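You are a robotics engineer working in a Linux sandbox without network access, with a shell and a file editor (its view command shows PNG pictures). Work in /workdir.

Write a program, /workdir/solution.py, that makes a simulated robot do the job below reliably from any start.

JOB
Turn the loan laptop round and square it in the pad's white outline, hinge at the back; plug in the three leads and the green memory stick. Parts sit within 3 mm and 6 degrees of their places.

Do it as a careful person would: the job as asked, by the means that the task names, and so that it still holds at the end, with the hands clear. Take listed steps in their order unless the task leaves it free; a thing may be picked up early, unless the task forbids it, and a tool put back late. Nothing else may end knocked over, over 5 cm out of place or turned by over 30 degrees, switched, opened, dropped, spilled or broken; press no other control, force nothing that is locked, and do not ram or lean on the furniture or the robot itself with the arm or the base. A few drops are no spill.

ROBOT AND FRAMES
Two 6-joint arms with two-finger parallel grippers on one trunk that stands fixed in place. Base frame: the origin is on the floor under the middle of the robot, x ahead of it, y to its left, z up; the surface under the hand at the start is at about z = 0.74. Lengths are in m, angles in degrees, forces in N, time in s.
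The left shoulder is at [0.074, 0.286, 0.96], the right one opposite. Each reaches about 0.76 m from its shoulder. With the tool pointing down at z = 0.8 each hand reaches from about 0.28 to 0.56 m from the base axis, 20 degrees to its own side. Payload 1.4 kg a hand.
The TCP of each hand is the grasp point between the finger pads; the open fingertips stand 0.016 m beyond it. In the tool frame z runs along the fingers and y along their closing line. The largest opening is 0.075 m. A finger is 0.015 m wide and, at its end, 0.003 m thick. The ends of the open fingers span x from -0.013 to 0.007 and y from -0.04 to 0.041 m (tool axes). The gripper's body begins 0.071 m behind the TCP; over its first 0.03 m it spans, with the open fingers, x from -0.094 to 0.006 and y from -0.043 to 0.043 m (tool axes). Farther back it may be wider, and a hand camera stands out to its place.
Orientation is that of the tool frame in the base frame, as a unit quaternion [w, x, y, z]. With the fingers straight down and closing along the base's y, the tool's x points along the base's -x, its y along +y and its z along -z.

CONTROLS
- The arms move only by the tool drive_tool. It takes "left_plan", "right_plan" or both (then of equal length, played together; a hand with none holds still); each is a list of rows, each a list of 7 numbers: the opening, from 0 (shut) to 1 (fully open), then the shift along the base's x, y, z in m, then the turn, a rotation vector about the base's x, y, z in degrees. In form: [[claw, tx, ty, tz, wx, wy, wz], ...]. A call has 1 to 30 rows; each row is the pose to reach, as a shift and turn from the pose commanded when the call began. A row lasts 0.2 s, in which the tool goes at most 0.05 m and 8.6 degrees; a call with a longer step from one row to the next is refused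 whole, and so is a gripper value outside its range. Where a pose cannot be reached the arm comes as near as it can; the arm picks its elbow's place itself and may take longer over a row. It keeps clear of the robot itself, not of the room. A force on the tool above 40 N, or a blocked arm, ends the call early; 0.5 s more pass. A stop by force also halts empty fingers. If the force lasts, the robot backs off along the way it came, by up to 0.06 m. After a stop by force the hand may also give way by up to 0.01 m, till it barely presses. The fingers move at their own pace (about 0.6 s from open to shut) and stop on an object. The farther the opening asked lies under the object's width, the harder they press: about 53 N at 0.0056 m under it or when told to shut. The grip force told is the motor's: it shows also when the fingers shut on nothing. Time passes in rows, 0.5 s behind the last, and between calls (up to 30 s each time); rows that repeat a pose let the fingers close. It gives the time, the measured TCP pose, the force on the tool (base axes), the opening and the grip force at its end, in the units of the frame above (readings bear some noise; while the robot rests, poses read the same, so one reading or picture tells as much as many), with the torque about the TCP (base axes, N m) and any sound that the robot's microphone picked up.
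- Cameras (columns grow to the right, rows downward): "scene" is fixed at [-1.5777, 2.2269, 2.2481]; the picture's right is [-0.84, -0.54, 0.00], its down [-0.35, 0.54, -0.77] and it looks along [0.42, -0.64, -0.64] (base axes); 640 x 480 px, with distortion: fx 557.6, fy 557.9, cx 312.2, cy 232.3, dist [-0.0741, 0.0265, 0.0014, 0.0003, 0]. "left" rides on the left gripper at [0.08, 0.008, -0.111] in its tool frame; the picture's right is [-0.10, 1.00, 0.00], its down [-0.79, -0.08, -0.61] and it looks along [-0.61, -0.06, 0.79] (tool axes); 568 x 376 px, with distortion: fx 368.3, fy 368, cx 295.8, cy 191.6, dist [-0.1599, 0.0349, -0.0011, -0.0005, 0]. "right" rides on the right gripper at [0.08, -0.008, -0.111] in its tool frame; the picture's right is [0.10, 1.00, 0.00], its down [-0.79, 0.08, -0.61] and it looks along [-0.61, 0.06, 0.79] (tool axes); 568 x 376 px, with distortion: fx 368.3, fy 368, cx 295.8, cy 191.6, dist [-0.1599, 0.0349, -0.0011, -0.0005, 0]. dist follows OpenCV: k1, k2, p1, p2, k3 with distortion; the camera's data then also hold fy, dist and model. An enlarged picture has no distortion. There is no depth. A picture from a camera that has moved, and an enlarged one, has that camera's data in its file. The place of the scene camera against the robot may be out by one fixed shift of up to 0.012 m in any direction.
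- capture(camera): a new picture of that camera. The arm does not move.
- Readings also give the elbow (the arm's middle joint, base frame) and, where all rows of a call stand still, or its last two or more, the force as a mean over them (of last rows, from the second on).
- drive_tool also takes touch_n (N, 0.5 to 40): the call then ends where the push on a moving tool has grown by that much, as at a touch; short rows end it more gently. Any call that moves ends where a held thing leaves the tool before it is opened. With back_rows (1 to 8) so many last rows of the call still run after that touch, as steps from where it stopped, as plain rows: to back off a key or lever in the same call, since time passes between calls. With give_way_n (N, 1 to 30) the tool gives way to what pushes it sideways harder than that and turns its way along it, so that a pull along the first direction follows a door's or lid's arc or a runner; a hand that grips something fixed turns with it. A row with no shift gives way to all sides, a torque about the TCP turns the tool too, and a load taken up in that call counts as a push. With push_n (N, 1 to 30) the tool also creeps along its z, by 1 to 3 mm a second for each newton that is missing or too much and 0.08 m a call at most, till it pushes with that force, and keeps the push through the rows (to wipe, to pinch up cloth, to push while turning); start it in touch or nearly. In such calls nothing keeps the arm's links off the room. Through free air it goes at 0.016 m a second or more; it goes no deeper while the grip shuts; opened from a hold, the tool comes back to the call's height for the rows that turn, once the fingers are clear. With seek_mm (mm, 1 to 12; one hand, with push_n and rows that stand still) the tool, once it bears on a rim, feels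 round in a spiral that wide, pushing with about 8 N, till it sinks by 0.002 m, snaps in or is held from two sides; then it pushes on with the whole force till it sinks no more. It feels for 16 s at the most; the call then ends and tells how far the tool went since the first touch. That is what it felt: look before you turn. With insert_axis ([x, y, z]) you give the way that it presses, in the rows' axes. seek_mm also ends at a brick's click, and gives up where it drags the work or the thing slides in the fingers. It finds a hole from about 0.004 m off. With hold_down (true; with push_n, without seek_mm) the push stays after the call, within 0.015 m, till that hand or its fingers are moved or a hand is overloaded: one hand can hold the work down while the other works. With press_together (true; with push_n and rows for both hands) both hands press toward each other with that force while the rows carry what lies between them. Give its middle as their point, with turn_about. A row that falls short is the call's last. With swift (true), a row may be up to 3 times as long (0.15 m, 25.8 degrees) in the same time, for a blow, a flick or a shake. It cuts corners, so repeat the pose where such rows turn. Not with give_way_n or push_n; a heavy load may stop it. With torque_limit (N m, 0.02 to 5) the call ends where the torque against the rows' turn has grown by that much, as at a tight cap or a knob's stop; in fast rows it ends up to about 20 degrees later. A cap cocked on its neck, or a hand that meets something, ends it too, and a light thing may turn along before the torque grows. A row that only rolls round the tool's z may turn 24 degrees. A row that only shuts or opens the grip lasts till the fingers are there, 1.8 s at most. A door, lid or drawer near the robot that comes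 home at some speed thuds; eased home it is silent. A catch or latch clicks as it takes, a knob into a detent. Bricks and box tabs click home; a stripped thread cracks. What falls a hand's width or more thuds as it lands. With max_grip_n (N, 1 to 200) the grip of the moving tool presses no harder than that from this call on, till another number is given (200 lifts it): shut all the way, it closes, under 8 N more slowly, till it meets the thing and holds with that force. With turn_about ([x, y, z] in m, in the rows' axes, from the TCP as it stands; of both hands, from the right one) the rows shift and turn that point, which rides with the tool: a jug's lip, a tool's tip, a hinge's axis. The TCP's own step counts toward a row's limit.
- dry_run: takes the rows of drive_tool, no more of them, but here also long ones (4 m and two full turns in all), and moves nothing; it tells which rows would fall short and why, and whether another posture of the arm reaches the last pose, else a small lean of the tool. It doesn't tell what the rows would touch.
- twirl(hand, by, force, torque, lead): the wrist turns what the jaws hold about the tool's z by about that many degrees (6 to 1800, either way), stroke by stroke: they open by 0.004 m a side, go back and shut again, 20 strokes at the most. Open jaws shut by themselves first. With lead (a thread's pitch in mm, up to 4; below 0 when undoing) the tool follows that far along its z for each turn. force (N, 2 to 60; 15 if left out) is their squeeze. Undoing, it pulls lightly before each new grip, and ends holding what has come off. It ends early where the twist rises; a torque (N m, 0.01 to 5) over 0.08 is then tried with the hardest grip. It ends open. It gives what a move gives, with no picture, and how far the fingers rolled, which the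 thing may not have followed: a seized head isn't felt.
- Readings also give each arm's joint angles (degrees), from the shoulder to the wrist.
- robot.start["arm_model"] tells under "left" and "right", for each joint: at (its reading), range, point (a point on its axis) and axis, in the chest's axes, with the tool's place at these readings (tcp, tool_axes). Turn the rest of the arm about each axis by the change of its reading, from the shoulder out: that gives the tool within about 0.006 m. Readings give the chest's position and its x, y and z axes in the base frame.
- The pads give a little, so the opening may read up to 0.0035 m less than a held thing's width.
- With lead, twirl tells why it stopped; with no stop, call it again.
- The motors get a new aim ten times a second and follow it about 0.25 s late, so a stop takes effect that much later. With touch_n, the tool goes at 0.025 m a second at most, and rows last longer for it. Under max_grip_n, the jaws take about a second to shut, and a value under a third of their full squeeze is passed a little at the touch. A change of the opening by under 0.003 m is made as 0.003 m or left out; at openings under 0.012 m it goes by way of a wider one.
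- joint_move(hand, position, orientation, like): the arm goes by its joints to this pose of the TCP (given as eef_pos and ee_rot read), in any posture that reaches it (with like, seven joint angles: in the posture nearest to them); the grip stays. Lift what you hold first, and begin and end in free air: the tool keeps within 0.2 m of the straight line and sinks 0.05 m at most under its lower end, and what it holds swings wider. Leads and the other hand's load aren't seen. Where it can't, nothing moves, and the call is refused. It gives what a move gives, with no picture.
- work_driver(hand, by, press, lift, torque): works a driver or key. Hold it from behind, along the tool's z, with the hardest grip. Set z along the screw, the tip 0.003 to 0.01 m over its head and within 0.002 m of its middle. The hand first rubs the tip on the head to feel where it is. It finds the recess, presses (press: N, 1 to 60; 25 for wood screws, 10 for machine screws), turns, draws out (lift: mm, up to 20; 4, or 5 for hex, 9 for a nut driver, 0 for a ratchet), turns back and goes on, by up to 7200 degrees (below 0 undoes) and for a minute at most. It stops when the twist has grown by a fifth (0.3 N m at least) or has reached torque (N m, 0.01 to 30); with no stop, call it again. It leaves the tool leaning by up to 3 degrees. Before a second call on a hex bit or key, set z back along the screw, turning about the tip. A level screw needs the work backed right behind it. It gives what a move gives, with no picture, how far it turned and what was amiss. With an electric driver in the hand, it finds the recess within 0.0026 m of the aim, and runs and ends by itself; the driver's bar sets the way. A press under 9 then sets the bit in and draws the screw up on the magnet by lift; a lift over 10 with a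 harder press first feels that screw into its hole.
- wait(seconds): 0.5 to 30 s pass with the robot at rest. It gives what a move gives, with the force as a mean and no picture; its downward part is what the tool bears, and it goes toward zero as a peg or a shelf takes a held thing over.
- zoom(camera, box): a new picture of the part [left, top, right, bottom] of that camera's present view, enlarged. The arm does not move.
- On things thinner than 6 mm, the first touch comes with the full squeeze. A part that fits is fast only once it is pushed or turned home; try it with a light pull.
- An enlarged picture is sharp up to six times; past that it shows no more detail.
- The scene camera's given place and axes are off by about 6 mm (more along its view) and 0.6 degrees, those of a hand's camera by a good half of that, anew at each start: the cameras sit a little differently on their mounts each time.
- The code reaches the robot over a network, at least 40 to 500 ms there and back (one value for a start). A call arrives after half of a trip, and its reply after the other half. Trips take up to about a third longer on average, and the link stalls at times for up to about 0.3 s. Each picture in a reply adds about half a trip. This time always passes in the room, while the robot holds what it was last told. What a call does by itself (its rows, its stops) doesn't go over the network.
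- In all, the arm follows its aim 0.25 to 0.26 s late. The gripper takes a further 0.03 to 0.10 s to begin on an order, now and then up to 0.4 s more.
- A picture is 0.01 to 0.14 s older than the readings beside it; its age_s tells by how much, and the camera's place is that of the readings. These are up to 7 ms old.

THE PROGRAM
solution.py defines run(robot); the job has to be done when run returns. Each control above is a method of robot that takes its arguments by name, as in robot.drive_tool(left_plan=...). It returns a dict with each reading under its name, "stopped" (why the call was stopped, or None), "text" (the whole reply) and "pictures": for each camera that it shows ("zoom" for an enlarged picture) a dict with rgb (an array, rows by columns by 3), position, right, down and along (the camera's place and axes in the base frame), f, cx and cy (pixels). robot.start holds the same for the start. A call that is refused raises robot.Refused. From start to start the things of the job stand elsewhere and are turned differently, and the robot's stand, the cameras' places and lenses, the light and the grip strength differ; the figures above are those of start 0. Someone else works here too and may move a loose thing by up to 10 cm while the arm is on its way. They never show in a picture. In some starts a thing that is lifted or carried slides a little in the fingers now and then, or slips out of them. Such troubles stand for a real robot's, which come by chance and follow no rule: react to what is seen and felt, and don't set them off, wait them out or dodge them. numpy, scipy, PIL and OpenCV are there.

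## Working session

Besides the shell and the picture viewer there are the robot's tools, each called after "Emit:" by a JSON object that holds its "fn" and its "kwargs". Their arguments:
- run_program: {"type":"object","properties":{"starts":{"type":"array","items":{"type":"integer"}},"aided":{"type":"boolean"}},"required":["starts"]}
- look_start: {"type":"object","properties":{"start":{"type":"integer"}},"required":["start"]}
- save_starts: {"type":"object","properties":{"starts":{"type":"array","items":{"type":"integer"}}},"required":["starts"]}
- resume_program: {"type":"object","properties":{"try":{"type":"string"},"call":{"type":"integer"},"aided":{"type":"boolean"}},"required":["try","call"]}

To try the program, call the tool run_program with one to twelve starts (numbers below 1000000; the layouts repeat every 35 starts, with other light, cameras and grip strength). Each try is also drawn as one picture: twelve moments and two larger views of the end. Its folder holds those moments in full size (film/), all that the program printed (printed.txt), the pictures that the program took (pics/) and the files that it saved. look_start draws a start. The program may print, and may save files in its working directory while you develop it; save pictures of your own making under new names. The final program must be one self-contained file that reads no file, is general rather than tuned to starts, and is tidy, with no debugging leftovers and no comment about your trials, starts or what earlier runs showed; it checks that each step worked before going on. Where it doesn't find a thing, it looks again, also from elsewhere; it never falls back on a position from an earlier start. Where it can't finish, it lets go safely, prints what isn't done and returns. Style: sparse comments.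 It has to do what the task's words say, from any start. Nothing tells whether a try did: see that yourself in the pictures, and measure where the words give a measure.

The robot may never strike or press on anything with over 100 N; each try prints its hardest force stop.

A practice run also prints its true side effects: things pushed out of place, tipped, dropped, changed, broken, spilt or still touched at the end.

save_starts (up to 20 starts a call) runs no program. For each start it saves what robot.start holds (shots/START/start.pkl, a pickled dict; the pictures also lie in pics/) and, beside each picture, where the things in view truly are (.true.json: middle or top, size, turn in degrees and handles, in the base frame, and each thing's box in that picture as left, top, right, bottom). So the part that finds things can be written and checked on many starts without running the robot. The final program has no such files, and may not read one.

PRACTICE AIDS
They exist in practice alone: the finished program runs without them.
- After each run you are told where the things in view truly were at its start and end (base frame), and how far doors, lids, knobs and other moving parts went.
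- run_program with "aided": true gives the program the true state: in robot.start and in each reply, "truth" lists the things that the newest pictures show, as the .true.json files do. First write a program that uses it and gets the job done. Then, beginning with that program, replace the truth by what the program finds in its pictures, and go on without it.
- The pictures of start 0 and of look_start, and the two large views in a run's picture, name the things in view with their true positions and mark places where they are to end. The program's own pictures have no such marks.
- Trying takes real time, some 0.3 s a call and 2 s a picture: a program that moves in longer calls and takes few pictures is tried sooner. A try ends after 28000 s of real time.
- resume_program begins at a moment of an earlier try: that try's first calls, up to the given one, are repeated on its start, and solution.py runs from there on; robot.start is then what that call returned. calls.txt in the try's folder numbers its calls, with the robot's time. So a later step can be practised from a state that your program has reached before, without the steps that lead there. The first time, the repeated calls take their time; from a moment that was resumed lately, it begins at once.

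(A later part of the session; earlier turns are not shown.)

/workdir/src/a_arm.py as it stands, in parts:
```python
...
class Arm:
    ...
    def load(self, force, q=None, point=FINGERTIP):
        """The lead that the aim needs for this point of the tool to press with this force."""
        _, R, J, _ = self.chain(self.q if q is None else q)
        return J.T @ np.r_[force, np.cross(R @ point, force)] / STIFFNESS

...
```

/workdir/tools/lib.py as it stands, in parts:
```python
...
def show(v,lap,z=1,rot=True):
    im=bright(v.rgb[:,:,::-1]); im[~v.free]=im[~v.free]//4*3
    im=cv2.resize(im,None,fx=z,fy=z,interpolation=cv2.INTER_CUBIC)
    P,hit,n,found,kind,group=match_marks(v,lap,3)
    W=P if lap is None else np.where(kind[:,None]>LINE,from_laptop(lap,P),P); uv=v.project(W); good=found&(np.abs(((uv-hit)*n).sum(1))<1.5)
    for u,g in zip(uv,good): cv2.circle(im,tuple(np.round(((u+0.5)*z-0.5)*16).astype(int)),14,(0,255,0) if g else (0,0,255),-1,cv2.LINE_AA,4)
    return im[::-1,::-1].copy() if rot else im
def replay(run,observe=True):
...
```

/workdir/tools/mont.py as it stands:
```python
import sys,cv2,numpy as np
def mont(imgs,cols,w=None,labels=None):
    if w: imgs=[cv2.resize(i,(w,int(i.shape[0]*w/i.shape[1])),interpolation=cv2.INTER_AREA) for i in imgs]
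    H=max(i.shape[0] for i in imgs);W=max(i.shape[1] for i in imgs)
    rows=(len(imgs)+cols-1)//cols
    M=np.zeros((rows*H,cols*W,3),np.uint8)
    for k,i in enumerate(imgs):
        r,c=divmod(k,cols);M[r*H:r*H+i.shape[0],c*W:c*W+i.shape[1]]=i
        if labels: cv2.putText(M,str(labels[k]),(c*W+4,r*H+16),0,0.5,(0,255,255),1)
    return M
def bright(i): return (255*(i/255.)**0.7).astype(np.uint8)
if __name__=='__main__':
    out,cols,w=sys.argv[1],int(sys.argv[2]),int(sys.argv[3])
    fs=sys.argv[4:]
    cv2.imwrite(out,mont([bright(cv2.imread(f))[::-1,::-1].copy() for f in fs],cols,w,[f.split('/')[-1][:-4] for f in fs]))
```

View /workdir/runs/030_start96/fits0.png

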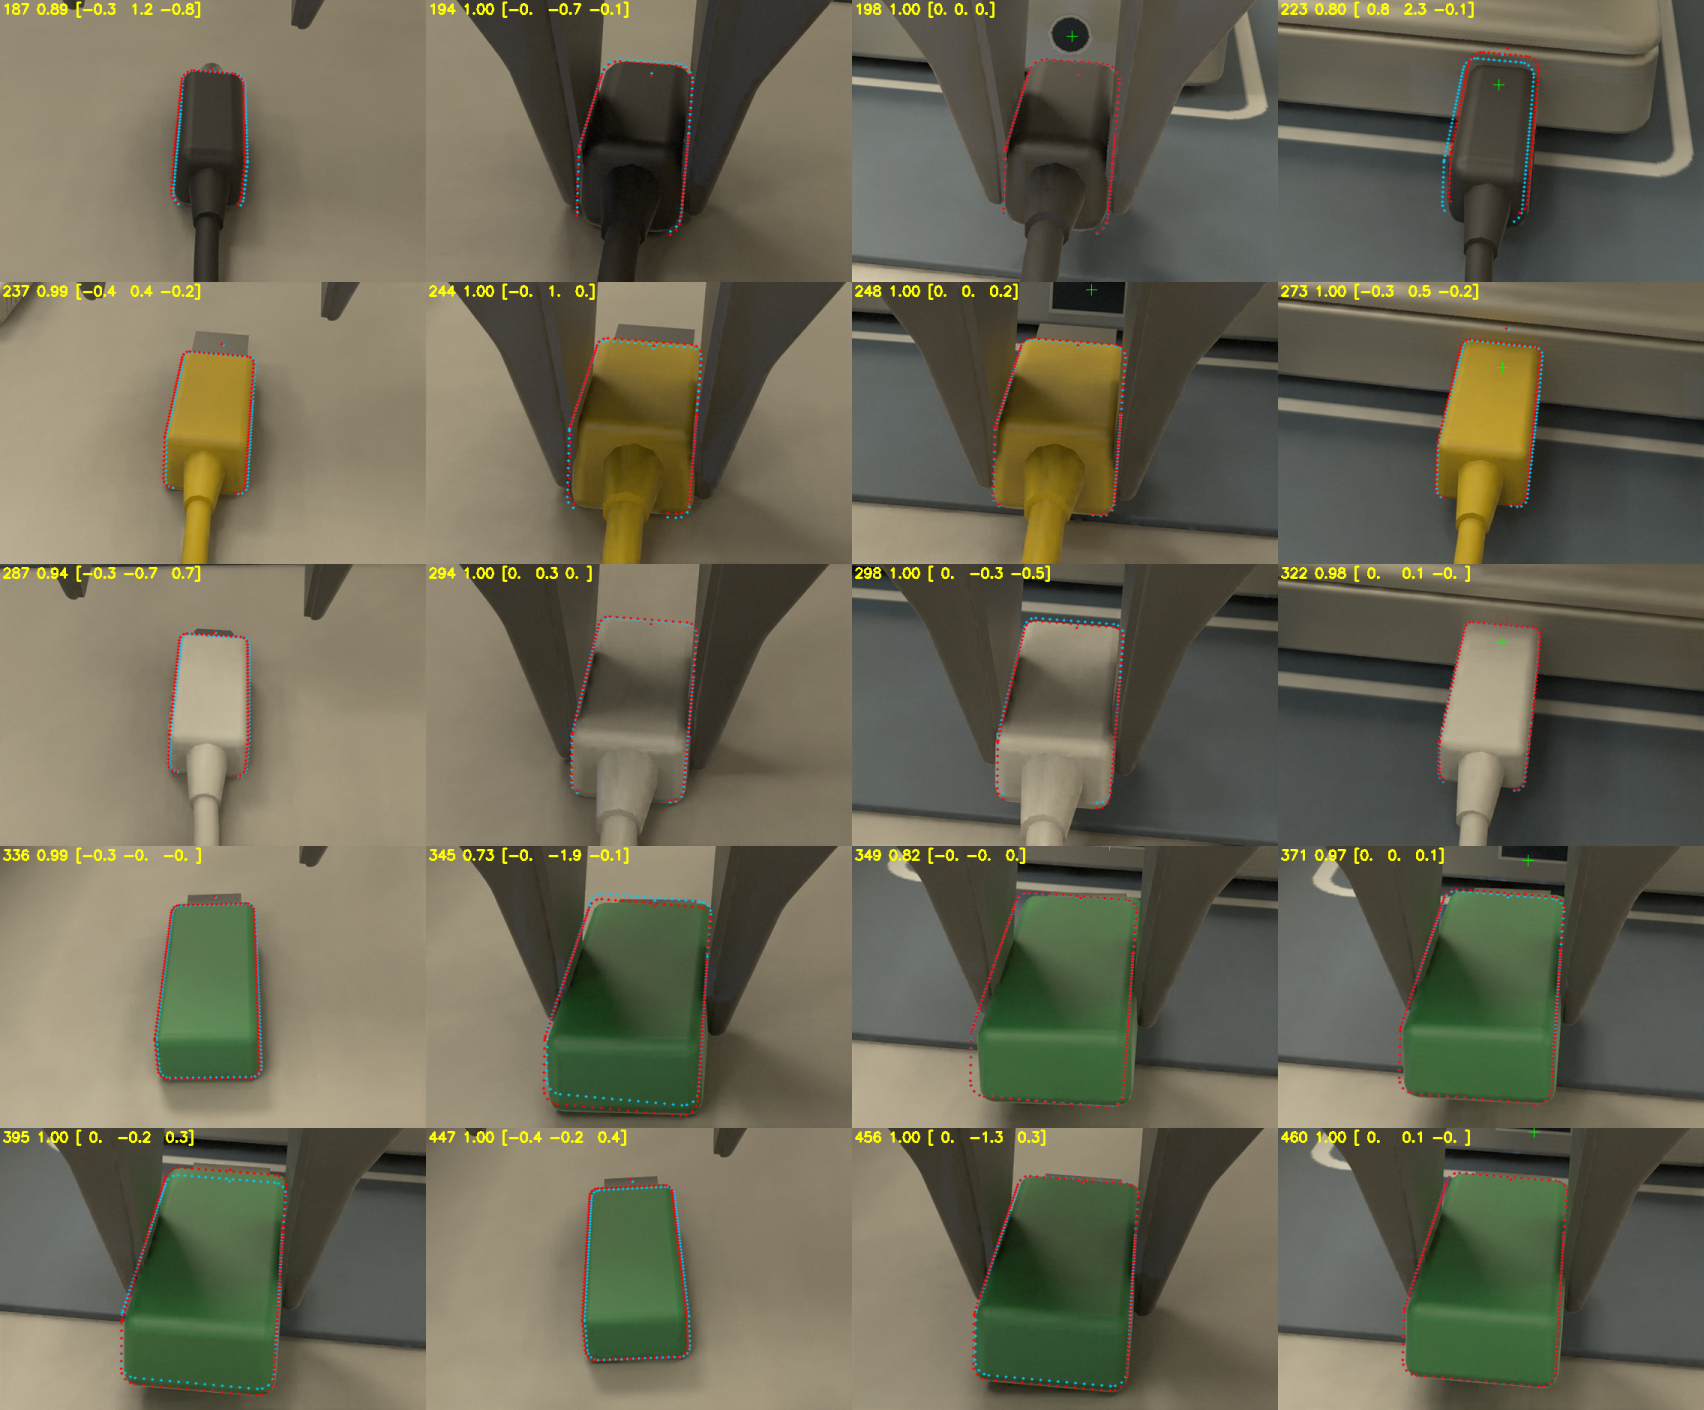

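```bash
cd /workdir; ./sh 030_start96 1 900 'creep\|  F ' | grep -v ' F ' | sed -n '14,34p;72,110p' | cut -c1-150; cat src/b_wparts.py
```

```text
51 stroke left 6 2.7 False
53 stroke right 6 2.7 False
54 stroke left 9 2.7 False
55 stroke right 9 2.7 False
56 stroke left 13 1.5 False
57 stroke right 13 1.5 False
63 stroke left 81 1.0 True
66 look left 1 1 0 lap [-2. -1.1] 0.1 true ([-2., -1.], 0.0)
80 stroke right 55 1.3 True
83 look right 1 1 0 lap [-1.4 0.8] 0.0 true ([-1., -0.], 0.0)
86 look right 1 1 0 lap [-1.3 0.7] 0.0 true ([-1., -0.], 0.0)
95 stroke left 92 0.7 True
98 look left 1 1 0 lap [-1.2 -0.1] -0.0 true ([-1., -0.], 0.0)
99 stroke left 12 1.2 False
101 stroke right 12 1.2 False
102 stroke left 9 0.6 False
103 stroke right 9 0.6 False
104 stroke left 18 0.6 False
109 stroke right 64 0.2 True
112 look right 1 1 0 lap [-1.1 0.2] 0.0 true ([-1., -0.], 0.0)
115 look right 0 0 0 lap [-1.1 0.2] 0.0 true ([-1., -0.], 0.0)
204 look right 1 1 2 lap [-0.8 0.9] -0.1 true ([-1., -0.], 0.0)
204 held [ 81.5 -191.3 13.6] ([ 82., -193., 14.], 0.0, 90) nose [ 0.6 -6.5 2.6]
210 lined [0. 0.] [-0.1 1. -1. ] twist 0 q [ 32.6 39.6 104.7 18.9 67.3 -55.7]
217 PRESS black IN [0.5 0.8] [0.3 9.7 0.5]
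222 look right 0 0 2 lap [-0.8 0.9] -0.1 true ([-1., -0.], 0.0)
 fit 223 black 0.8 [ 0.8 2.3 -0.1] [0. 0.4 0.1]
223 seen_home black True ([ 81., -177., 11.], 0.0, 90)
223 ===== yellow network lead
226 look left 1 1 0 lap [-1.2 0.9] 0.0 true ([-1., -0.], 0.0)
233 look right 1 1 0 lap [-1.1 0.6] 0.1 true ([-1., -0.], 0.0)
233 scan [ -96.1 -219.2 283.5] 0.69
236 look right 0 0 0 lap [-1.1 0.6] 0.1 true ([-1., -0.], 0.0)
 fit 237 yellow 0.99 [-0.4 0.4 -0.2] [ 0.1 0.1 -0.1]
237 hover [ 18.4 -337.5 4.3] ([ 15.7, -333.9, 2.7], -5) ([ 16.9, -335.5, 5. ], -5.0, 90) (30, 0, False)
242 take True 0.014 [ 12.3 -340.2 -3.9] miss [-2.9 -1.3 -0.6]
243 look right 0 0 0 lap [-1.1 0.6] 0.1 true ([-1., -0.], 0.0)
243 held [ 12.9 -333.6 2.7] ([ 15.9, -334.5, 5. ], -5.0, 90) nose [ -14.1 -145.4 -7.9]
 fit 244 yellow 1.0 [-0. 1. 0.] [-0. -0. 0.]
244 gauged [ 14.6 -332.5 5.1] ([ 15.9, -334.5, 5. ], -5.0, 90)
247 look right 1 1 3 lap [-1.2 0.8] 0.0 true ([-1., -0.], 0.0)
247 held [ 28.7 -216.9 12.1] ([ 29. , -219.5, 11. ], 0.0, 90) nose [ -0.3 -29.8 0.1]
 fit 248 yellow 1.0 [0. 0. 0.2] [ 0.3 0. -0. ]
254 look right 1 1 2 lap [-1.1 0.8] 0.0 true ([-1., -0.], 0.0)
254 held [ 27.3 -196.2 12.7] ([ 28. , -198.5, 13. ], 0.0, 90) nose [-1.7 -8.2 2.1]
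260 lined [0. 0.] [-1. 2.7 -0.3] twist 0 q [ 36.4 32. 118.8 10.6 68.2 -51.8]
267 PRESS yellow IN [-0.9 0.5] [-0.7 13.9 -0.1]
272 look right 1 1 2 lap [-0.9 -0.3] -0.1 true ([-1., -0.], 0.0)
 fit 273 yellow 1.0 [-0.3 0.5 -0.2] [0. 0.4 0.5]
273 seen_home yellow True ([ 29. , -176.5, 11. ], 0.0, 91)
273 ===== white screen lead
276 look left 1 1 0 lap [-1.1 -0.3] -0.1 true ([-1., -0.], 0.0)
283 look right 1 1 0 lap [-1.1 -0.3] -0.1 true ([-1., -0.], 0.0)
283 scan [ -86.4 -427.4 293.2] 0.67
286 look right 0 0 1 lap [-1.1 -0.3] -0.1 true ([-1., -0.], 0.0)
 fit 287 white 0.94 [-0.3 -0.7 0.7] [-0.1 -0. 0.3]
287 hover [ -43.3 -278.1 3.9] ([ -38.8, -274.4, 3.7], -8) ([ -37.8, -278.3, 4. ], -8.0, 90) (22, 0, False)
292 take True 0.013 [ -40.9 -280.6 -1.9] miss [-1.4 -1.2 -0.6]
293 look right 0 0 1 lap [-1.1 -0.3] -0.1 true ([-1., -0.], 0.0)
293 held [ -40. -274.3 3.7] ([ -38.8, -278.3, 4. ], -8.0, 90) nose [-13.7 -91.7 -6.9]


class Part:
    """A plug or the stick. Its frame: origin in the middle of its body, y toward its metal nose, z up."""

    LYING = np.array([0.005, 0.005, 0.001, 0.5 * DEG, 0.5 * DEG, 10 * DEG])

    def __init__(self, name, body, nose, fillet, port_x, port_size):
        self.name, self.colour, self.corded = name, name.split()[0], 'lead' in name
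        self.half, self.nose, self.fillet = np.array(body) / 2000, nose / 1000, fillet / 1000
        self.port, self.port_size = np.array([port_x / 1000, -HALF[1], 0.0106]), np.array(port_size) / 1000
        self.round = port_size[0] == port_size[1]
        self.least = {'black': 0.1, 'white': 0.045}.get(self.colour, 0.15)
        self.pose, self.grasp, self.home, self.twist = None, None, False, 0.0
        self.whereabouts = self.port * [1.5, 1, 0] - 0.15 * EY

    def key(self, view):
        """An image in which this part is brighter than what lies round it."""
        red, green, blue = view.rgb.transpose(2, 0, 1)
        dark = np.minimum(red * np.exp(view.grey_hue) - 2 * blue, -blue)
        return {'black': dark, 'white': blue, 'yellow': view.yellow, 'green': 2 * (green - red)}[self.colour]

    def box(self, pose):
        """A box round the body, the nose and the boot: its middle, axes and half sizes."""
        back = 0.02 * self.corded
        return pose[0] + pose[1][:, 1] * (self.nose - back) / 2, pose[1], self.half + [0.001, (self.nose + back) / 2, 0.001]

    def seat(self, laptop):
        return from_laptop(laptop, self.port - self.half[1] * EY), rz(laptop[2]) @ about(EY, -self.twist)

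    def silhouette(self, camera, step=0.001):
        """Points, tangents and outward normals of the rounded body's outline, for a camera here in its frame."""
        corners = np.array(list(itertools.product((-1, 1), repeat=3))) * (self.half - self.fillet)
        ahead = unit(-camera)
        side = unit(np.cross(ahead, [0.3, 0.5, -0.2]))
        flat = (corners - camera) @ np.array([side, np.cross(ahead, side)]).T / ((corners - camera) @ ahead)[:, None]
        hull = corners[cv2.convexHull(flat.astype(np.float32) * 1000, returnPoints=False).ravel()]
        following = np.roll(hull, -1, 0)
        normals = unit(np.cross(hull - camera, following - camera))
        normals *= np.sign(normals @ camera)[:, None]
        P, N = [], []
        for a, b, before, normal in zip(hull, following, np.roll(normals, 1, 0), normals):
            bend, run = int(norm(normal - before) * self.fillet / step + 0.7), int(norm(b - a) / step) + 1
            P += [a] * bend + list(np.linspace(a, b, run))
            N += list(unit(np.linspace(before, normal, bend + 2)[1:-1])) + [normal] * run
        N = np.array(N)
        P = np.array(P) + self.fillet * N
        rays = unit(P - camera)
        boot = np.outer(-self.half[1] - np.linspace(0.001, 0.016, 6), EY) - camera
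        keep = ~(self.corded & (norm(np.cross(rays[:, None], boot), axis=-1).min(1) < 0.0052))
        return P[keep], unit(np.cross(N, rays))[keep], N[keep]

    def fit(self, view, pose, sigma, reaches=(0.007, 0.004, 0.002, 0.001, 0.0006), pinched=False):
        """The pose near this one (sigma: shifts and turns in its own axes) whose outline best fits the picture.

        Also gives the share of the outline that was found. Of a pinched part only the ends count.
        """
        image, x, (p0, R0) = self.key(view), np.zeros(6), pose
        least = self.least * view.level
        moved = lambda y: (p0 + R0 @ y[:3], R0 @ rmat(y[3:]))
        for reach in reaches:
            p, R = moved(x)
            P, T, N = self.silhouette((view.p - p) @ R)
            seen = np.abs(N[:, 0]) < 0.4 if pinched else view.shows(p + P @ R.T)
            if seen.sum() < 6:
                return pose, 0.0
            P, T, N, per_metre = P[seen], T[seen], N[seen], view.f[0] / norm(p - view.p)
            uv, along, normal, _ = view.across(p + P @ R.T, T @ R.T, N @ R.T)
            pixels = max(3, int(round(reach * per_metre)))
            steps, profile = view.profiles(image, uv, along, normal, pixels)
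            blur = max(2.2, 0.0004 * per_metre)
            offset, strength = peaks(steps, -2.5 * blur * gaussian_filter1d(profile, blur, order=1, mode='nearest'), pixels)
            hit, scale = uv + offset[:, None] * normal, reach / 2.5

            def misses(y):
                p, R = moved(y)
                return ((view.project(p + P @ R.T) - hit) * normal).sum(1) / per_metre

            for _ in range(3):
                r, J = linearise(misses, x)
                w = 0.3 * np.minimum(strength / (2 * least), 1) ** 2 / (1 + (r / scale) ** 2) ** 2 / scale ** 2
                x = x - np.linalg.solve(J.T @ (J * w[:, None]) + np.diag(sigma ** -2.0), J.T @ (w * r) + x / sigma ** 2)
        return moved(x), np.mean((strength > least) & (np.abs(r) < max(0.0004, 1 / per_metre)))

    def lying(self, x, y, yaw):
        return np.array([x, y, self.half[2] + (0 if on_pad(np.array([x, y])) else TABLE)]), rz(yaw)

    def coloured(self, view, P, seen):
        """Which of these cells of the desk, a millimetre each, have this part's colour."""
        flat = cv2.remap(view.rgb, view.project(P).astype(np.float32), None, cv2.INTER_LINEAR, None, cv2.BORDER_REPLICATE)
        red, green, blue = cv2.GaussianBlur(flat, (0, 0), 1).transpose(2, 0, 1) + 3
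        hue, verdure = np.log(blue / red) - view.grey_hue, np.log(green / red) - 0.3 * view.grey_hue
        if self.colour in ('yellow', 'green'):
            return (hue < -0.45) & (verdure < 0.2) if self.colour == 'yellow' else (verdure > 0.25) & (green > 1.25 * blue)
        grey = (np.abs(hue) < 0.3) & (verdure < 0.2)
        bare = grey & seen & ~on_pad(P, -0.003)
        desk = np.percentile(blue[bare], 60) if bare.sum() > 500 else 1.8 * view.level
        for size, low, high in ((61, 0.6, 1.4), (41, 0.75, 1.15), (31, 0.8, 1.1)):
            weight = (bare & (blue > low * desk) & (blue < high * desk)).astype(np.float32)
            total, count = (cv2.blur(cv2.blur(image, (size, size)), (size, size)) for image in (weight * blue, weight))
            desk = (total + 0.01 * desk) / (count + 0.01)
        return grey & (blue < 0.53 * desk if self.colour == 'black' else blue > np.where(on_pad(P, 0.003), 0.8, 1.08) * desk)

    def sightings(self, P, mask):
        """Poses at which a patch of this part's size lies in the mask."""
        count, labels, stats, _ = cv2.connectedComponentsWithStats(cv2.morphologyEx(mask, cv2.MORPH_OPEN, disk(4)))
        for i in range(1, count):
            if 0.5 < stats[i, 4] / (4e6 * self.half[0] * self.half[1]) < 3.2:
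                cells = P[labels == i, :2]
                axis = np.linalg.eigh(np.cov(cells.T))[1][:, 1]
                yaw = wrap(2 * np.arctan2(-axis[0], axis[1])) / 2
                slack = np.ptp(cells @ axis) / 2 - self.half[1]
                for shift in (0, -0.6, 0.6) if slack > 0.007 else (0,):
                    for turn in (0, np.pi) if self.corded and abs(yaw) > 60 * DEG else (0,):
                        yield self.lying(*cells.mean(0) + shift * slack * axis, yaw + turn)

    def contrast(self, view, pose):
        """How much the body stands out from the desk on its worst side (0 if partly hidden), and how much its boot does."""
        (p, R), image, end = pose, self.key(view) / view.level, self.half[1]

        def shade(P):
            P = p + P @ R.T
            return np.median(view.sample(image, view.project(P))) if len(P) and view.shows(P).all() else np.nan

        line = lambda x, y0, y1, z=0.0: np.linspace([x, y0, z], [x, y1, z], 7)
        P, _, N = self.silhouette((view.p - p) @ R)
        ring, flank = P + 0.004 * N, np.abs(P[:, 1]) < end - 0.002
        around = [shade(ring[flank & (side * P[:, 0] > 0)]) for side in (-1, 1)]
        around += [np.min([shade(line(x, y, y + 0.002)) for x in (-0.009, 0.009)]) for y in (end + 0.006, -end - 0.008)]
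        body = shade(line(0, 0.004 - end, end - 0.004, self.half[2]))
        boot = [shade(line(x, -end - 0.022, -end - 0.01)) for x in (0, -0.011, 0.011)]
        return np.nan_to_num([body - np.max(around), boot[0] - np.fmax(*boot[1:])])

    def find(self, view, middle, span, *hints):
        """Poses within span of middle at which the part seems to lie in this picture, best first."""
        steps = np.arange(-span - 0.04, span + 0.04, 0.001)
        P = np.stack(np.broadcast_arrays(middle[0] + steps[None], middle[1] + steps[:, None], self.half[2]), -1)
        seen = view.shows(P) & ~hidden_by_box(view.p, P, *laptop_box(view.laptop))
        mask, rated, best = self.coloured(view, P, seen) & seen, [], []
        for guess in (*hints, *self.sightings(P, mask.astype(np.uint8))):
            pose, share = self.fit(view, guess, self.LYING)
            body, boot = self.contrast(view, pose)
            spine = view.behind(pose[0] + np.linspace([0, -0.01, 0.004], [0, 0.01, 0.004], 9) @ pose[1].T, self.half[2])
            if share > 0.35 and body > 3 * self.least and view.inside(mask, (spine - P[0, 0])[:, :2] * 1000).mean() > 0.6:
                rated.append((2 * share + min(body, 1) + self.corded * np.clip(boot / body, -1, 1), pose))
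        for _, pose in sorted(rated, key=lambda item: -item[0]):
            if all(norm(pose[0] - other[0]) > 0.025 for other in best):
                best.append(pose)
        return best

    def port_pixel(self, view):
        """Where the picture shows the middle of this part's empty port, or None."""
        cell, size, laptop = 0.00025, self.port_size / 2, view.laptop
        way = to_laptop(laptop, view.p) - self.port
        if self.home or norm(way) > 0.3 or unit(way)[1] > -0.5:
            return None
        on_face = lambda u, v: from_laptop(laptop, self.port + np.multiply.outer(u, EX) + np.multiply.outer(v, EZ))
        grid = lambda margin: np.meshgrid(*(np.arange(-n, n + 1) * cell for n in ((size + margin) / cell).astype(int)))
        u, v = grid(0.0017)
        rim = np.hypot(u, v) - size[0] if self.round else np.maximum(np.abs(u) - size[0], np.abs(v) - size[1])
        flat = view.sample(view.lum, view.project(on_face(*grid(0.01))))
        score, place = best_match(flat, np.tanh(rim * view.f[0] / norm(way)))
        du, dv = place * cell
        patch = view.sample(view.lum, view.project(on_face(u + du, v + dv)))
        dark = np.median(patch[rim < 0]) < 0.55 * np.percentile(patch[rim > 0.0005], 10)
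        clear = view.shows(on_face(u + du, v + dv)[::len(u) - 1, ::len(u[0]) - 1] - 0.0005 * rz(laptop[2])[:, 1]).all()
        return view.project(on_face(du, dv)) if dark and score > (0.88 if clear else 0.93) else None


def make_parts():
    return [Part('black power lead', (13, 30, 13), 10, 2.5, 82, (6.4, 6.4)),
            Part('yellow network lead', (15, 30, 12), 13, 1.5, 30, (12.9, 9.0)),
            Part('white screen lead', (14, 30, 10), 6.5, 1.5, -22, (9.5, 3.6)),
            Part('green memory stick', (18, 43, 10), 10, 1.8, -74, (13.2, 5.6))]
```

```bash
cd /workdir; cat tools/lib.py; for r in runs/02[6-9]_* runs/030_*; do echo -n "$(basename $r) "; grep END $r/printed.txt | sed 's/.*calls//; s/strokes.*//'; done | grep -- '- '
```

```text
import glob,pickle,time,sys,json
for f in sorted(glob.glob('/workdir/src/[a-x]_*.py')): exec(compile(open(f).read(),f,'exec'))
from mont import mont,bright
np.set_printoptions(precision=1,suppress=True,linewidth=200)
class Fake:
    def __init__(s,start): s.start=start
def load_start(s): return Fake(pickle.load(open(f'/workdir/shots/{s}/start.pkl','rb')))
ORG={0:(.42,.145),3:(.42,.045),7:(.47,.245),10:(.37,.045),12:(.52,.045),15:(.47,.045),25:(.52,.145),26:(.32,.145),32:(.47,.195)}
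for ks,o in(((1,2,5,9,14,30),(.37,.195)),((4,18,22,31),(.37,.145)),((6,8,24),(.37,.245)),((11,19),(.47,.095)),((13,27,29),(.47,.145)),((16,23),(.37,.095)),((17,33),(.42,.195)),((20,34),(.42,.145)),((21,28),(.42,.245))):
    for k in ks: ORG[k]=o
def truelap(T,s=None):
    T={t['name']:t for t in T}; L=T['loan laptop']; l=T['loan laptop lid']
    h=np.array(l['pivot'])-np.array(L['centre']); a=np.degrees(np.arctan2(h[1],h[0]))
    y=L['yaw']+90; y=y+180*np.round((a-y)/180); o=(0,0) if s is None else ORG[s%35]
    return np.array([L['centre'][0]-o[0],L['centre'][1]-o[1],wrap(np.radians(y))])
def show(v,lap,z=1,rot=True):
    im=bright(v.rgb[:,:,::-1]); im[~v.free]=im[~v.free]//4*3
    im=cv2.resize(im,None,fx=z,fy=z,interpolation=cv2.INTER_CUBIC)
    P,hit,n,found,kind,group=match_marks(v,lap,3)
    W=P if lap is None else np.where(kind[:,None]>LINE,from_laptop(lap,P),P); uv=v.project(W); good=found&(np.abs(((uv-hit)*n).sum(1))<1.5)
    for u,g in zip(uv,good): cv2.circle(im,tuple(np.round(((u+0.5)*z-0.5)*16).astype(int)),14,(0,255,0) if g else (0,0,255),-1,cv2.LINE_AA,4)
    return im[::-1,::-1].copy() if rot else im
def replay(run,observe=True):
    log=pickle.load(open(glob.glob(f'/workdir/runs/{run}*')[0]+'/log.pkl','rb')); b=Body(Fake(log[0][2])); w=World(b); whole={}; n0=0
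    if log[0][1]:
        s=pickle.load(open(log[0][1],'rb')); n=len(s['x']); w.x[:n]=s['x']; w.P[:n,:n]=s['P']; w.found=True; b.take(s['reply']); n0=s['n']
        for a,(aim,claw,seen) in zip(b.arms,s['arms']): a.aim,a.claw,w.seen_at[a]=aim,claw,seen
    for i,(name,kw,r) in enumerate(log[1:],n0+1):
        if 'left_joint angles' in r: b.take(r)
        v=None
        if name in('capture','zoom'):
            a=b.left if kw['camera']=='left' else b.right; o=b.right if a is b.left else b.left
            if name=='capture':
                v=whole[a]=View(r['pictures'][a.hand],a); v.sound=v.placed=None; observe and w.observe(v,o)
            else: v=View(r['pictures']['zoom'],a,whole[a]); w.place_camera(v)
        yield i,name,kw,r,v,b,w
NAMES=('black power plug','yellow network plug','white screen plug','green memory stick')
def draw_part(im,v,part,pose,z=1,col=(0,0,255),o=(0,0)):
    p,R=pose; P=part.silhouette((v.p-p)@R)[0]; P=np.vstack([P,[0,part.half[1]+part.nose,0]])
    for u in v.project(p+P@R.T): cv2.circle(im,tuple(np.round(((u-o+0.5)*z-0.5)*16).astype(int)),14,col,-1,cv2.LINE_AA,4)
def crop_part(v,part,pose,size=280,half=0.032,label='',extra=None):
    c=v.project(pose[0]); h=half*v.f[0]/norm(pose[0]-v.p); z=size/2/h; o=c-h
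    im=cv2.warpAffine(bright(v.rgb[:,:,::-1]),np.array([[z,0,(0.5-o[0])*z-0.5],[0,z,(0.5-o[1])*z-0.5]]),(size,size),flags=cv2.INTER_CUBIC)
    if extra is not None: draw_part(im,v,part,extra,z,(255,200,0),o)
    draw_part(im,v,part,pose,z,(0,0,255),o); im=im[::-1,::-1].copy(); cv2.putText(im,label,(3,14),0,0.45,(0,255,255),1); return im
def true_part(t,part,s):
    c=np.array(t['centre'])-[*ORG[s%35],.741]; R=rz(t['yaw']*DEG); return c-R[:,1]*(part.nose-0.01*part.corded)/2,R
026_start25  b18+ y18- y15+ w12+ g15+ 
027_start102  b15+ y27- y15+ w15+ g15+ 
028_start45  b15+ y12+ w12- w12+ g15+ 
028_start48  b12+ y15+ w12+ g12- g15+ 
029_start49  SLIDE b12- b24- b18+ y15+ w9+ g15+ 
029_start55  b12+ y15+ w27- w15+ g15+ 
029_start63  b9- b12+ y15+ w12+ g15+ 
029_start68  SLIDE b15+ y12+ SLIDE w12- w12- w27- w12- SLIDE w12+ g12+ 
029_start69  b12+ y15+ w12- w12+ g15+ 
030_start131  b12+ y12+ w12+ g12- g12- 
030_start43  b12+ y15+ w15+ g12- g12- g12+ 
030_start68  b12+ y12+ w12+ g12- g15+ 
030_start70  b12+ y12+ w12- w9+ g12+ 
030_start77  b12+ y12+ w12+ g12- g12+ 
030_start95  b15+ y12+ w12+ g12- g15+ 
030_start96  b15+ y15+ w15+ g12- g12- g12- g12- g12- g12- g24- g12- g24+ 
```

```bash
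cd /workdir; cat > /tmp/t.py <<'E'
from lib import *
log=pickle.load(open('/workdir/runs/030_start96/log.pkl','rb'))
for i in range(354,369):
    name,kw,r=log[i]
    T={t['name']:t for t in r.get('truth') or []}
    print(i,name,{k:(v['centre'],v['yaw'],v.get('tilt')) for k,v in T.items() if 'green' in k or k=='loan laptop'})
print(T.get('green memory stick'))
E
./py /tmp/t.py; grep -h -B3 "PRESS green\|lined" runs/030_start96/trace.txt | grep -c look; grep ' look\|held' runs/030_start96/trace.txt | awk '$1>340 && $1<520' | sed 's/array(//g; s/\])/]/g; s/  */ /g'| cut -c1-130
```

```text
354 drive_tool {'loan laptop': ([0.319, 0.145, 0.751], -90.0, 0), 'green memory stick': ([0.247, -0.053, 0.751], 0.0, 89)}
355 capture {'loan laptop': ([0.319, 0.145, 0.751], -90.0, 0), 'green memory stick': ([0.247, -0.053, 0.751], 0.0, 89)}
356 drive_tool {'loan laptop': ([0.319, 0.145, 0.751], -90.0, 0), 'green memory stick': ([0.244, -0.051, 0.751], -1.0, 89)}
357 drive_tool {'loan laptop': ([0.319, 0.145, 0.751], -90.0, 0), 'green memory stick': ([0.244, -0.052, 0.751], -1.0, 89)}
358 drive_tool {'loan laptop': ([0.319, 0.145, 0.751], -90.0, 0), 'green memory stick': ([0.246, -0.049, 0.753], -1.0, 90)}
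359 drive_tool {'loan laptop': ([0.319, 0.145, 0.751], -90.0, 0), 'green memory stick': ([0.246, -0.048, 0.751], -1.0, 90)}
360 drive_tool {'loan laptop': ([0.319, 0.145, 0.751], -90.0, 0), 'green memory stick': ([0.244, -0.046, 0.75], -1.0, 89)}
361 drive_tool {'loan laptop': ([0.319, 0.145, 0.751], -90.0, 0), 'green memory stick': ([0.246, -0.043, 0.749], 0.0, 89)}
362 drive_tool {'loan laptop': ([0.319, 0.145, 0.751], -90.0, 0), 'green memory stick': ([0.246, -0.043, 0.748], -1.0, 89)}
363 drive_tool {'loan laptop': ([0.319, 0.145, 0.751], -90.0, 0), 'green memory stick': ([0.246, -0.043, 0.748], -1.0, 89)}
364 drive_tool {'loan laptop': ([0.319, 0.145, 0.751], -90.0, 0), 'green memory stick': ([0.246, -0.043, 0.748], -1.0, 89)}
365 drive_tool {'loan laptop': ([0.319, 0.145, 0.751], -90.0, 0), 'green memory stick': ([0.246, -0.043, 0.748], -1.0, 89)}
366 drive_tool {'loan laptop': ([0.319, 0.145, 0.751], -90.0, 0), 'green memory stick': ([0.246, -0.043, 0.748], -1.0, 89)}
367 drive_tool {'loan laptop': ([0.319, 0.145, 0.751], -90.0, 0), 'green memory stick': ([0.246, -0.043, 0.748], -1.0, 89)}
368 drive_tool {'loan laptop': ([0.319, 0.145, 0.751], -90.0, 0), 'green memory stick': ([0.243, -0.058, 0.747], 0.0, 90)}
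{'name': 'green memory stick', 'centre': [0.243, -0.058, 0.747], 'size': [0.018, 0.01, 0.053], 'yaw': 0.0, 'tilt': 90, 'foot_top_z': [0.742, 0.753]}
0
344 look right 0 0 0 lap [-1.4 -0.6] 0.0 true ([-1., -0.], 0.0)
344 held [ -65.2 -350.5 2.9] ([ -64.6, -353. , 4. ], 5.0, 90) nose [ 6.5 -157.4 -7.2]
348 look right 0 0 0 lap [-1.4 -0.6] 0.0 true ([-1., -0.], 0.0)
348 held [ -77.7 -222.9 12. ] ([ -77., -225., 10.], 0.0, 89) nose [ -2.9 -29.9 1. ]
355 look right 0 0 0 lap [-1.4 -0.6] 0.0 true ([-1., -0.], 0.0)
355 held [ -74.1 -200.5 12.5] ([ -73., -203., 10.], 0.0, 89) nose [ 1.3 -7.3 1.9]
370 look right 0 0 0 lap [-1.4 -0.6] 0.0 true ([-1., -0.], 0.0)
370 held [ -77.2 -220.4 14.2] ([ -78., -222., 12.], 0.0, 89) nose [ -1.8 -27.2 3.4]
377 look right 0 0 0 lap [-1.4 -0.6] 0.0 true ([-1., -0.], 0.0)
377 held [ -76.6 -200.2 12.6] ([ -75., -203., 11.], 0.0, 90) nose [-1.3 -7.1 2.1]
394 look right 0 0 0 lap [-1.4 -0.6] 0.0 true ([-1., -0.], 0.0)
394 held [ -79.3 -223.7 10.5] ([ -80., -225., 9.], 0.0, 92) nose [ -4. -30.5 -0.3]
401 look right 0 0 0 lap [-1.4 -0.6] 0.0 true ([-1., -0.], 0.0)
401 held [ -76.5 -201.3 11.6] ([ -76., -204., 10.], 0.0, 92) nose [-1.1 -8.2 0.8]
430 look right 1 1 0 lap [-0.9 0.7] -0.1 true ([-1., -0.], 0.0)
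433 look right 1 1 0 lap [-0.9 0.7] -0.1 true ([-1., -0.], 0.0)
436 look left 1 1 0 lap [-0.9 0.7] -0.1 true ([-1., -0.], 0.0)
443 look right 0 0 0 lap [-0.9 0.7] -0.1 true ([-1., -0.], 0.0)
446 look right 1 1 0 lap [-1. 0.7] -0.1 true ([-1., -0.], 0.0)
455 look right 0 0 0 lap [-1. 0.7] -0.1 true ([-1., -0.], 0.0)
455 held [ -66. -353.9 2.8] ([ -64.6, -357. , 5. ], 5.0, 90) nose [ 6.4 -162.4 -7.4]
459 look right 0 0 0 lap [-1. 0.7] -0.1 true ([-1., -0.], 0.0)
459 held [ -78.2 -220.6 12.7] ([ -78., -224., 11.], 0.0, 89) nose [ -3.2 -29.3 1.5]
466 look right 0 0 0 lap [-1. 0.7] -0.1 true ([-1., -0.], 0.0)
466 held [ -75.7 -199.1 13. ] ([ -75., -202., 11.], 0.0, 89) nose [-0. -7.4 2.2]
480 look right 0 0 0 lap [-1. 0.7] -0.1 true ([-1., -0.], 0.0)
480 held [ -77.6 -219.4 11.7] ([ -78., -222., 10.], 0.0, 89) nose [ -2. -27.7 1. ]
487 look right 0 0 0 lap [-1. 0.7] -0.1 true ([-1., -0.], 0.0)
487 held [ -76.2 -198.8 12.8] ([ -75., -202., 11.], 0.0, 89) nose [-0.6 -7.2 2.2]
505 look right 0 0 0 lap [-1. 0.7] -0.1 true ([-1., 1.], 0.0)
505 held [ -75.8 -221. 12.1] ([ -76., -223., 10.], 0.0, 89) nose [ -0.3 -29.4 1.2]
512 look right 0 0 0 lap [-1. 0.7] -0.1 true ([-1., 1.], 0.0)
512 held [ -75.9 -199. 11.9] ([ -75., -202., 10.], 0.0, 90) nose [-0.4 -7.4 1.3]
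```

```bash
cd /workdir; cat > /tmp/t.py <<'E'
from lib import *
ims=[]
for i,name,kw,r,v,b,w in replay('030_start96'):
    if name=='capture' and i in (115,118,121,297,348,355,370,443):
        im=show(v,w.laptop,1.4); cv2.putText(im,f'{i} {v.sound} {v.placed} {len(v.ports)}',(3,18),0,0.6,(0,255,255),2); ims.append(im)
    if i>443: break
ims+=[ims[0]*0]*(len(ims)%2)
cv2.imwrite('/tmp/a.png',np.vstack([np.hstack(ims[i:i+2]) for i in range(0,len(ims),2)]))
E
./py /tmp/t.py
```

```text
(no output)
```

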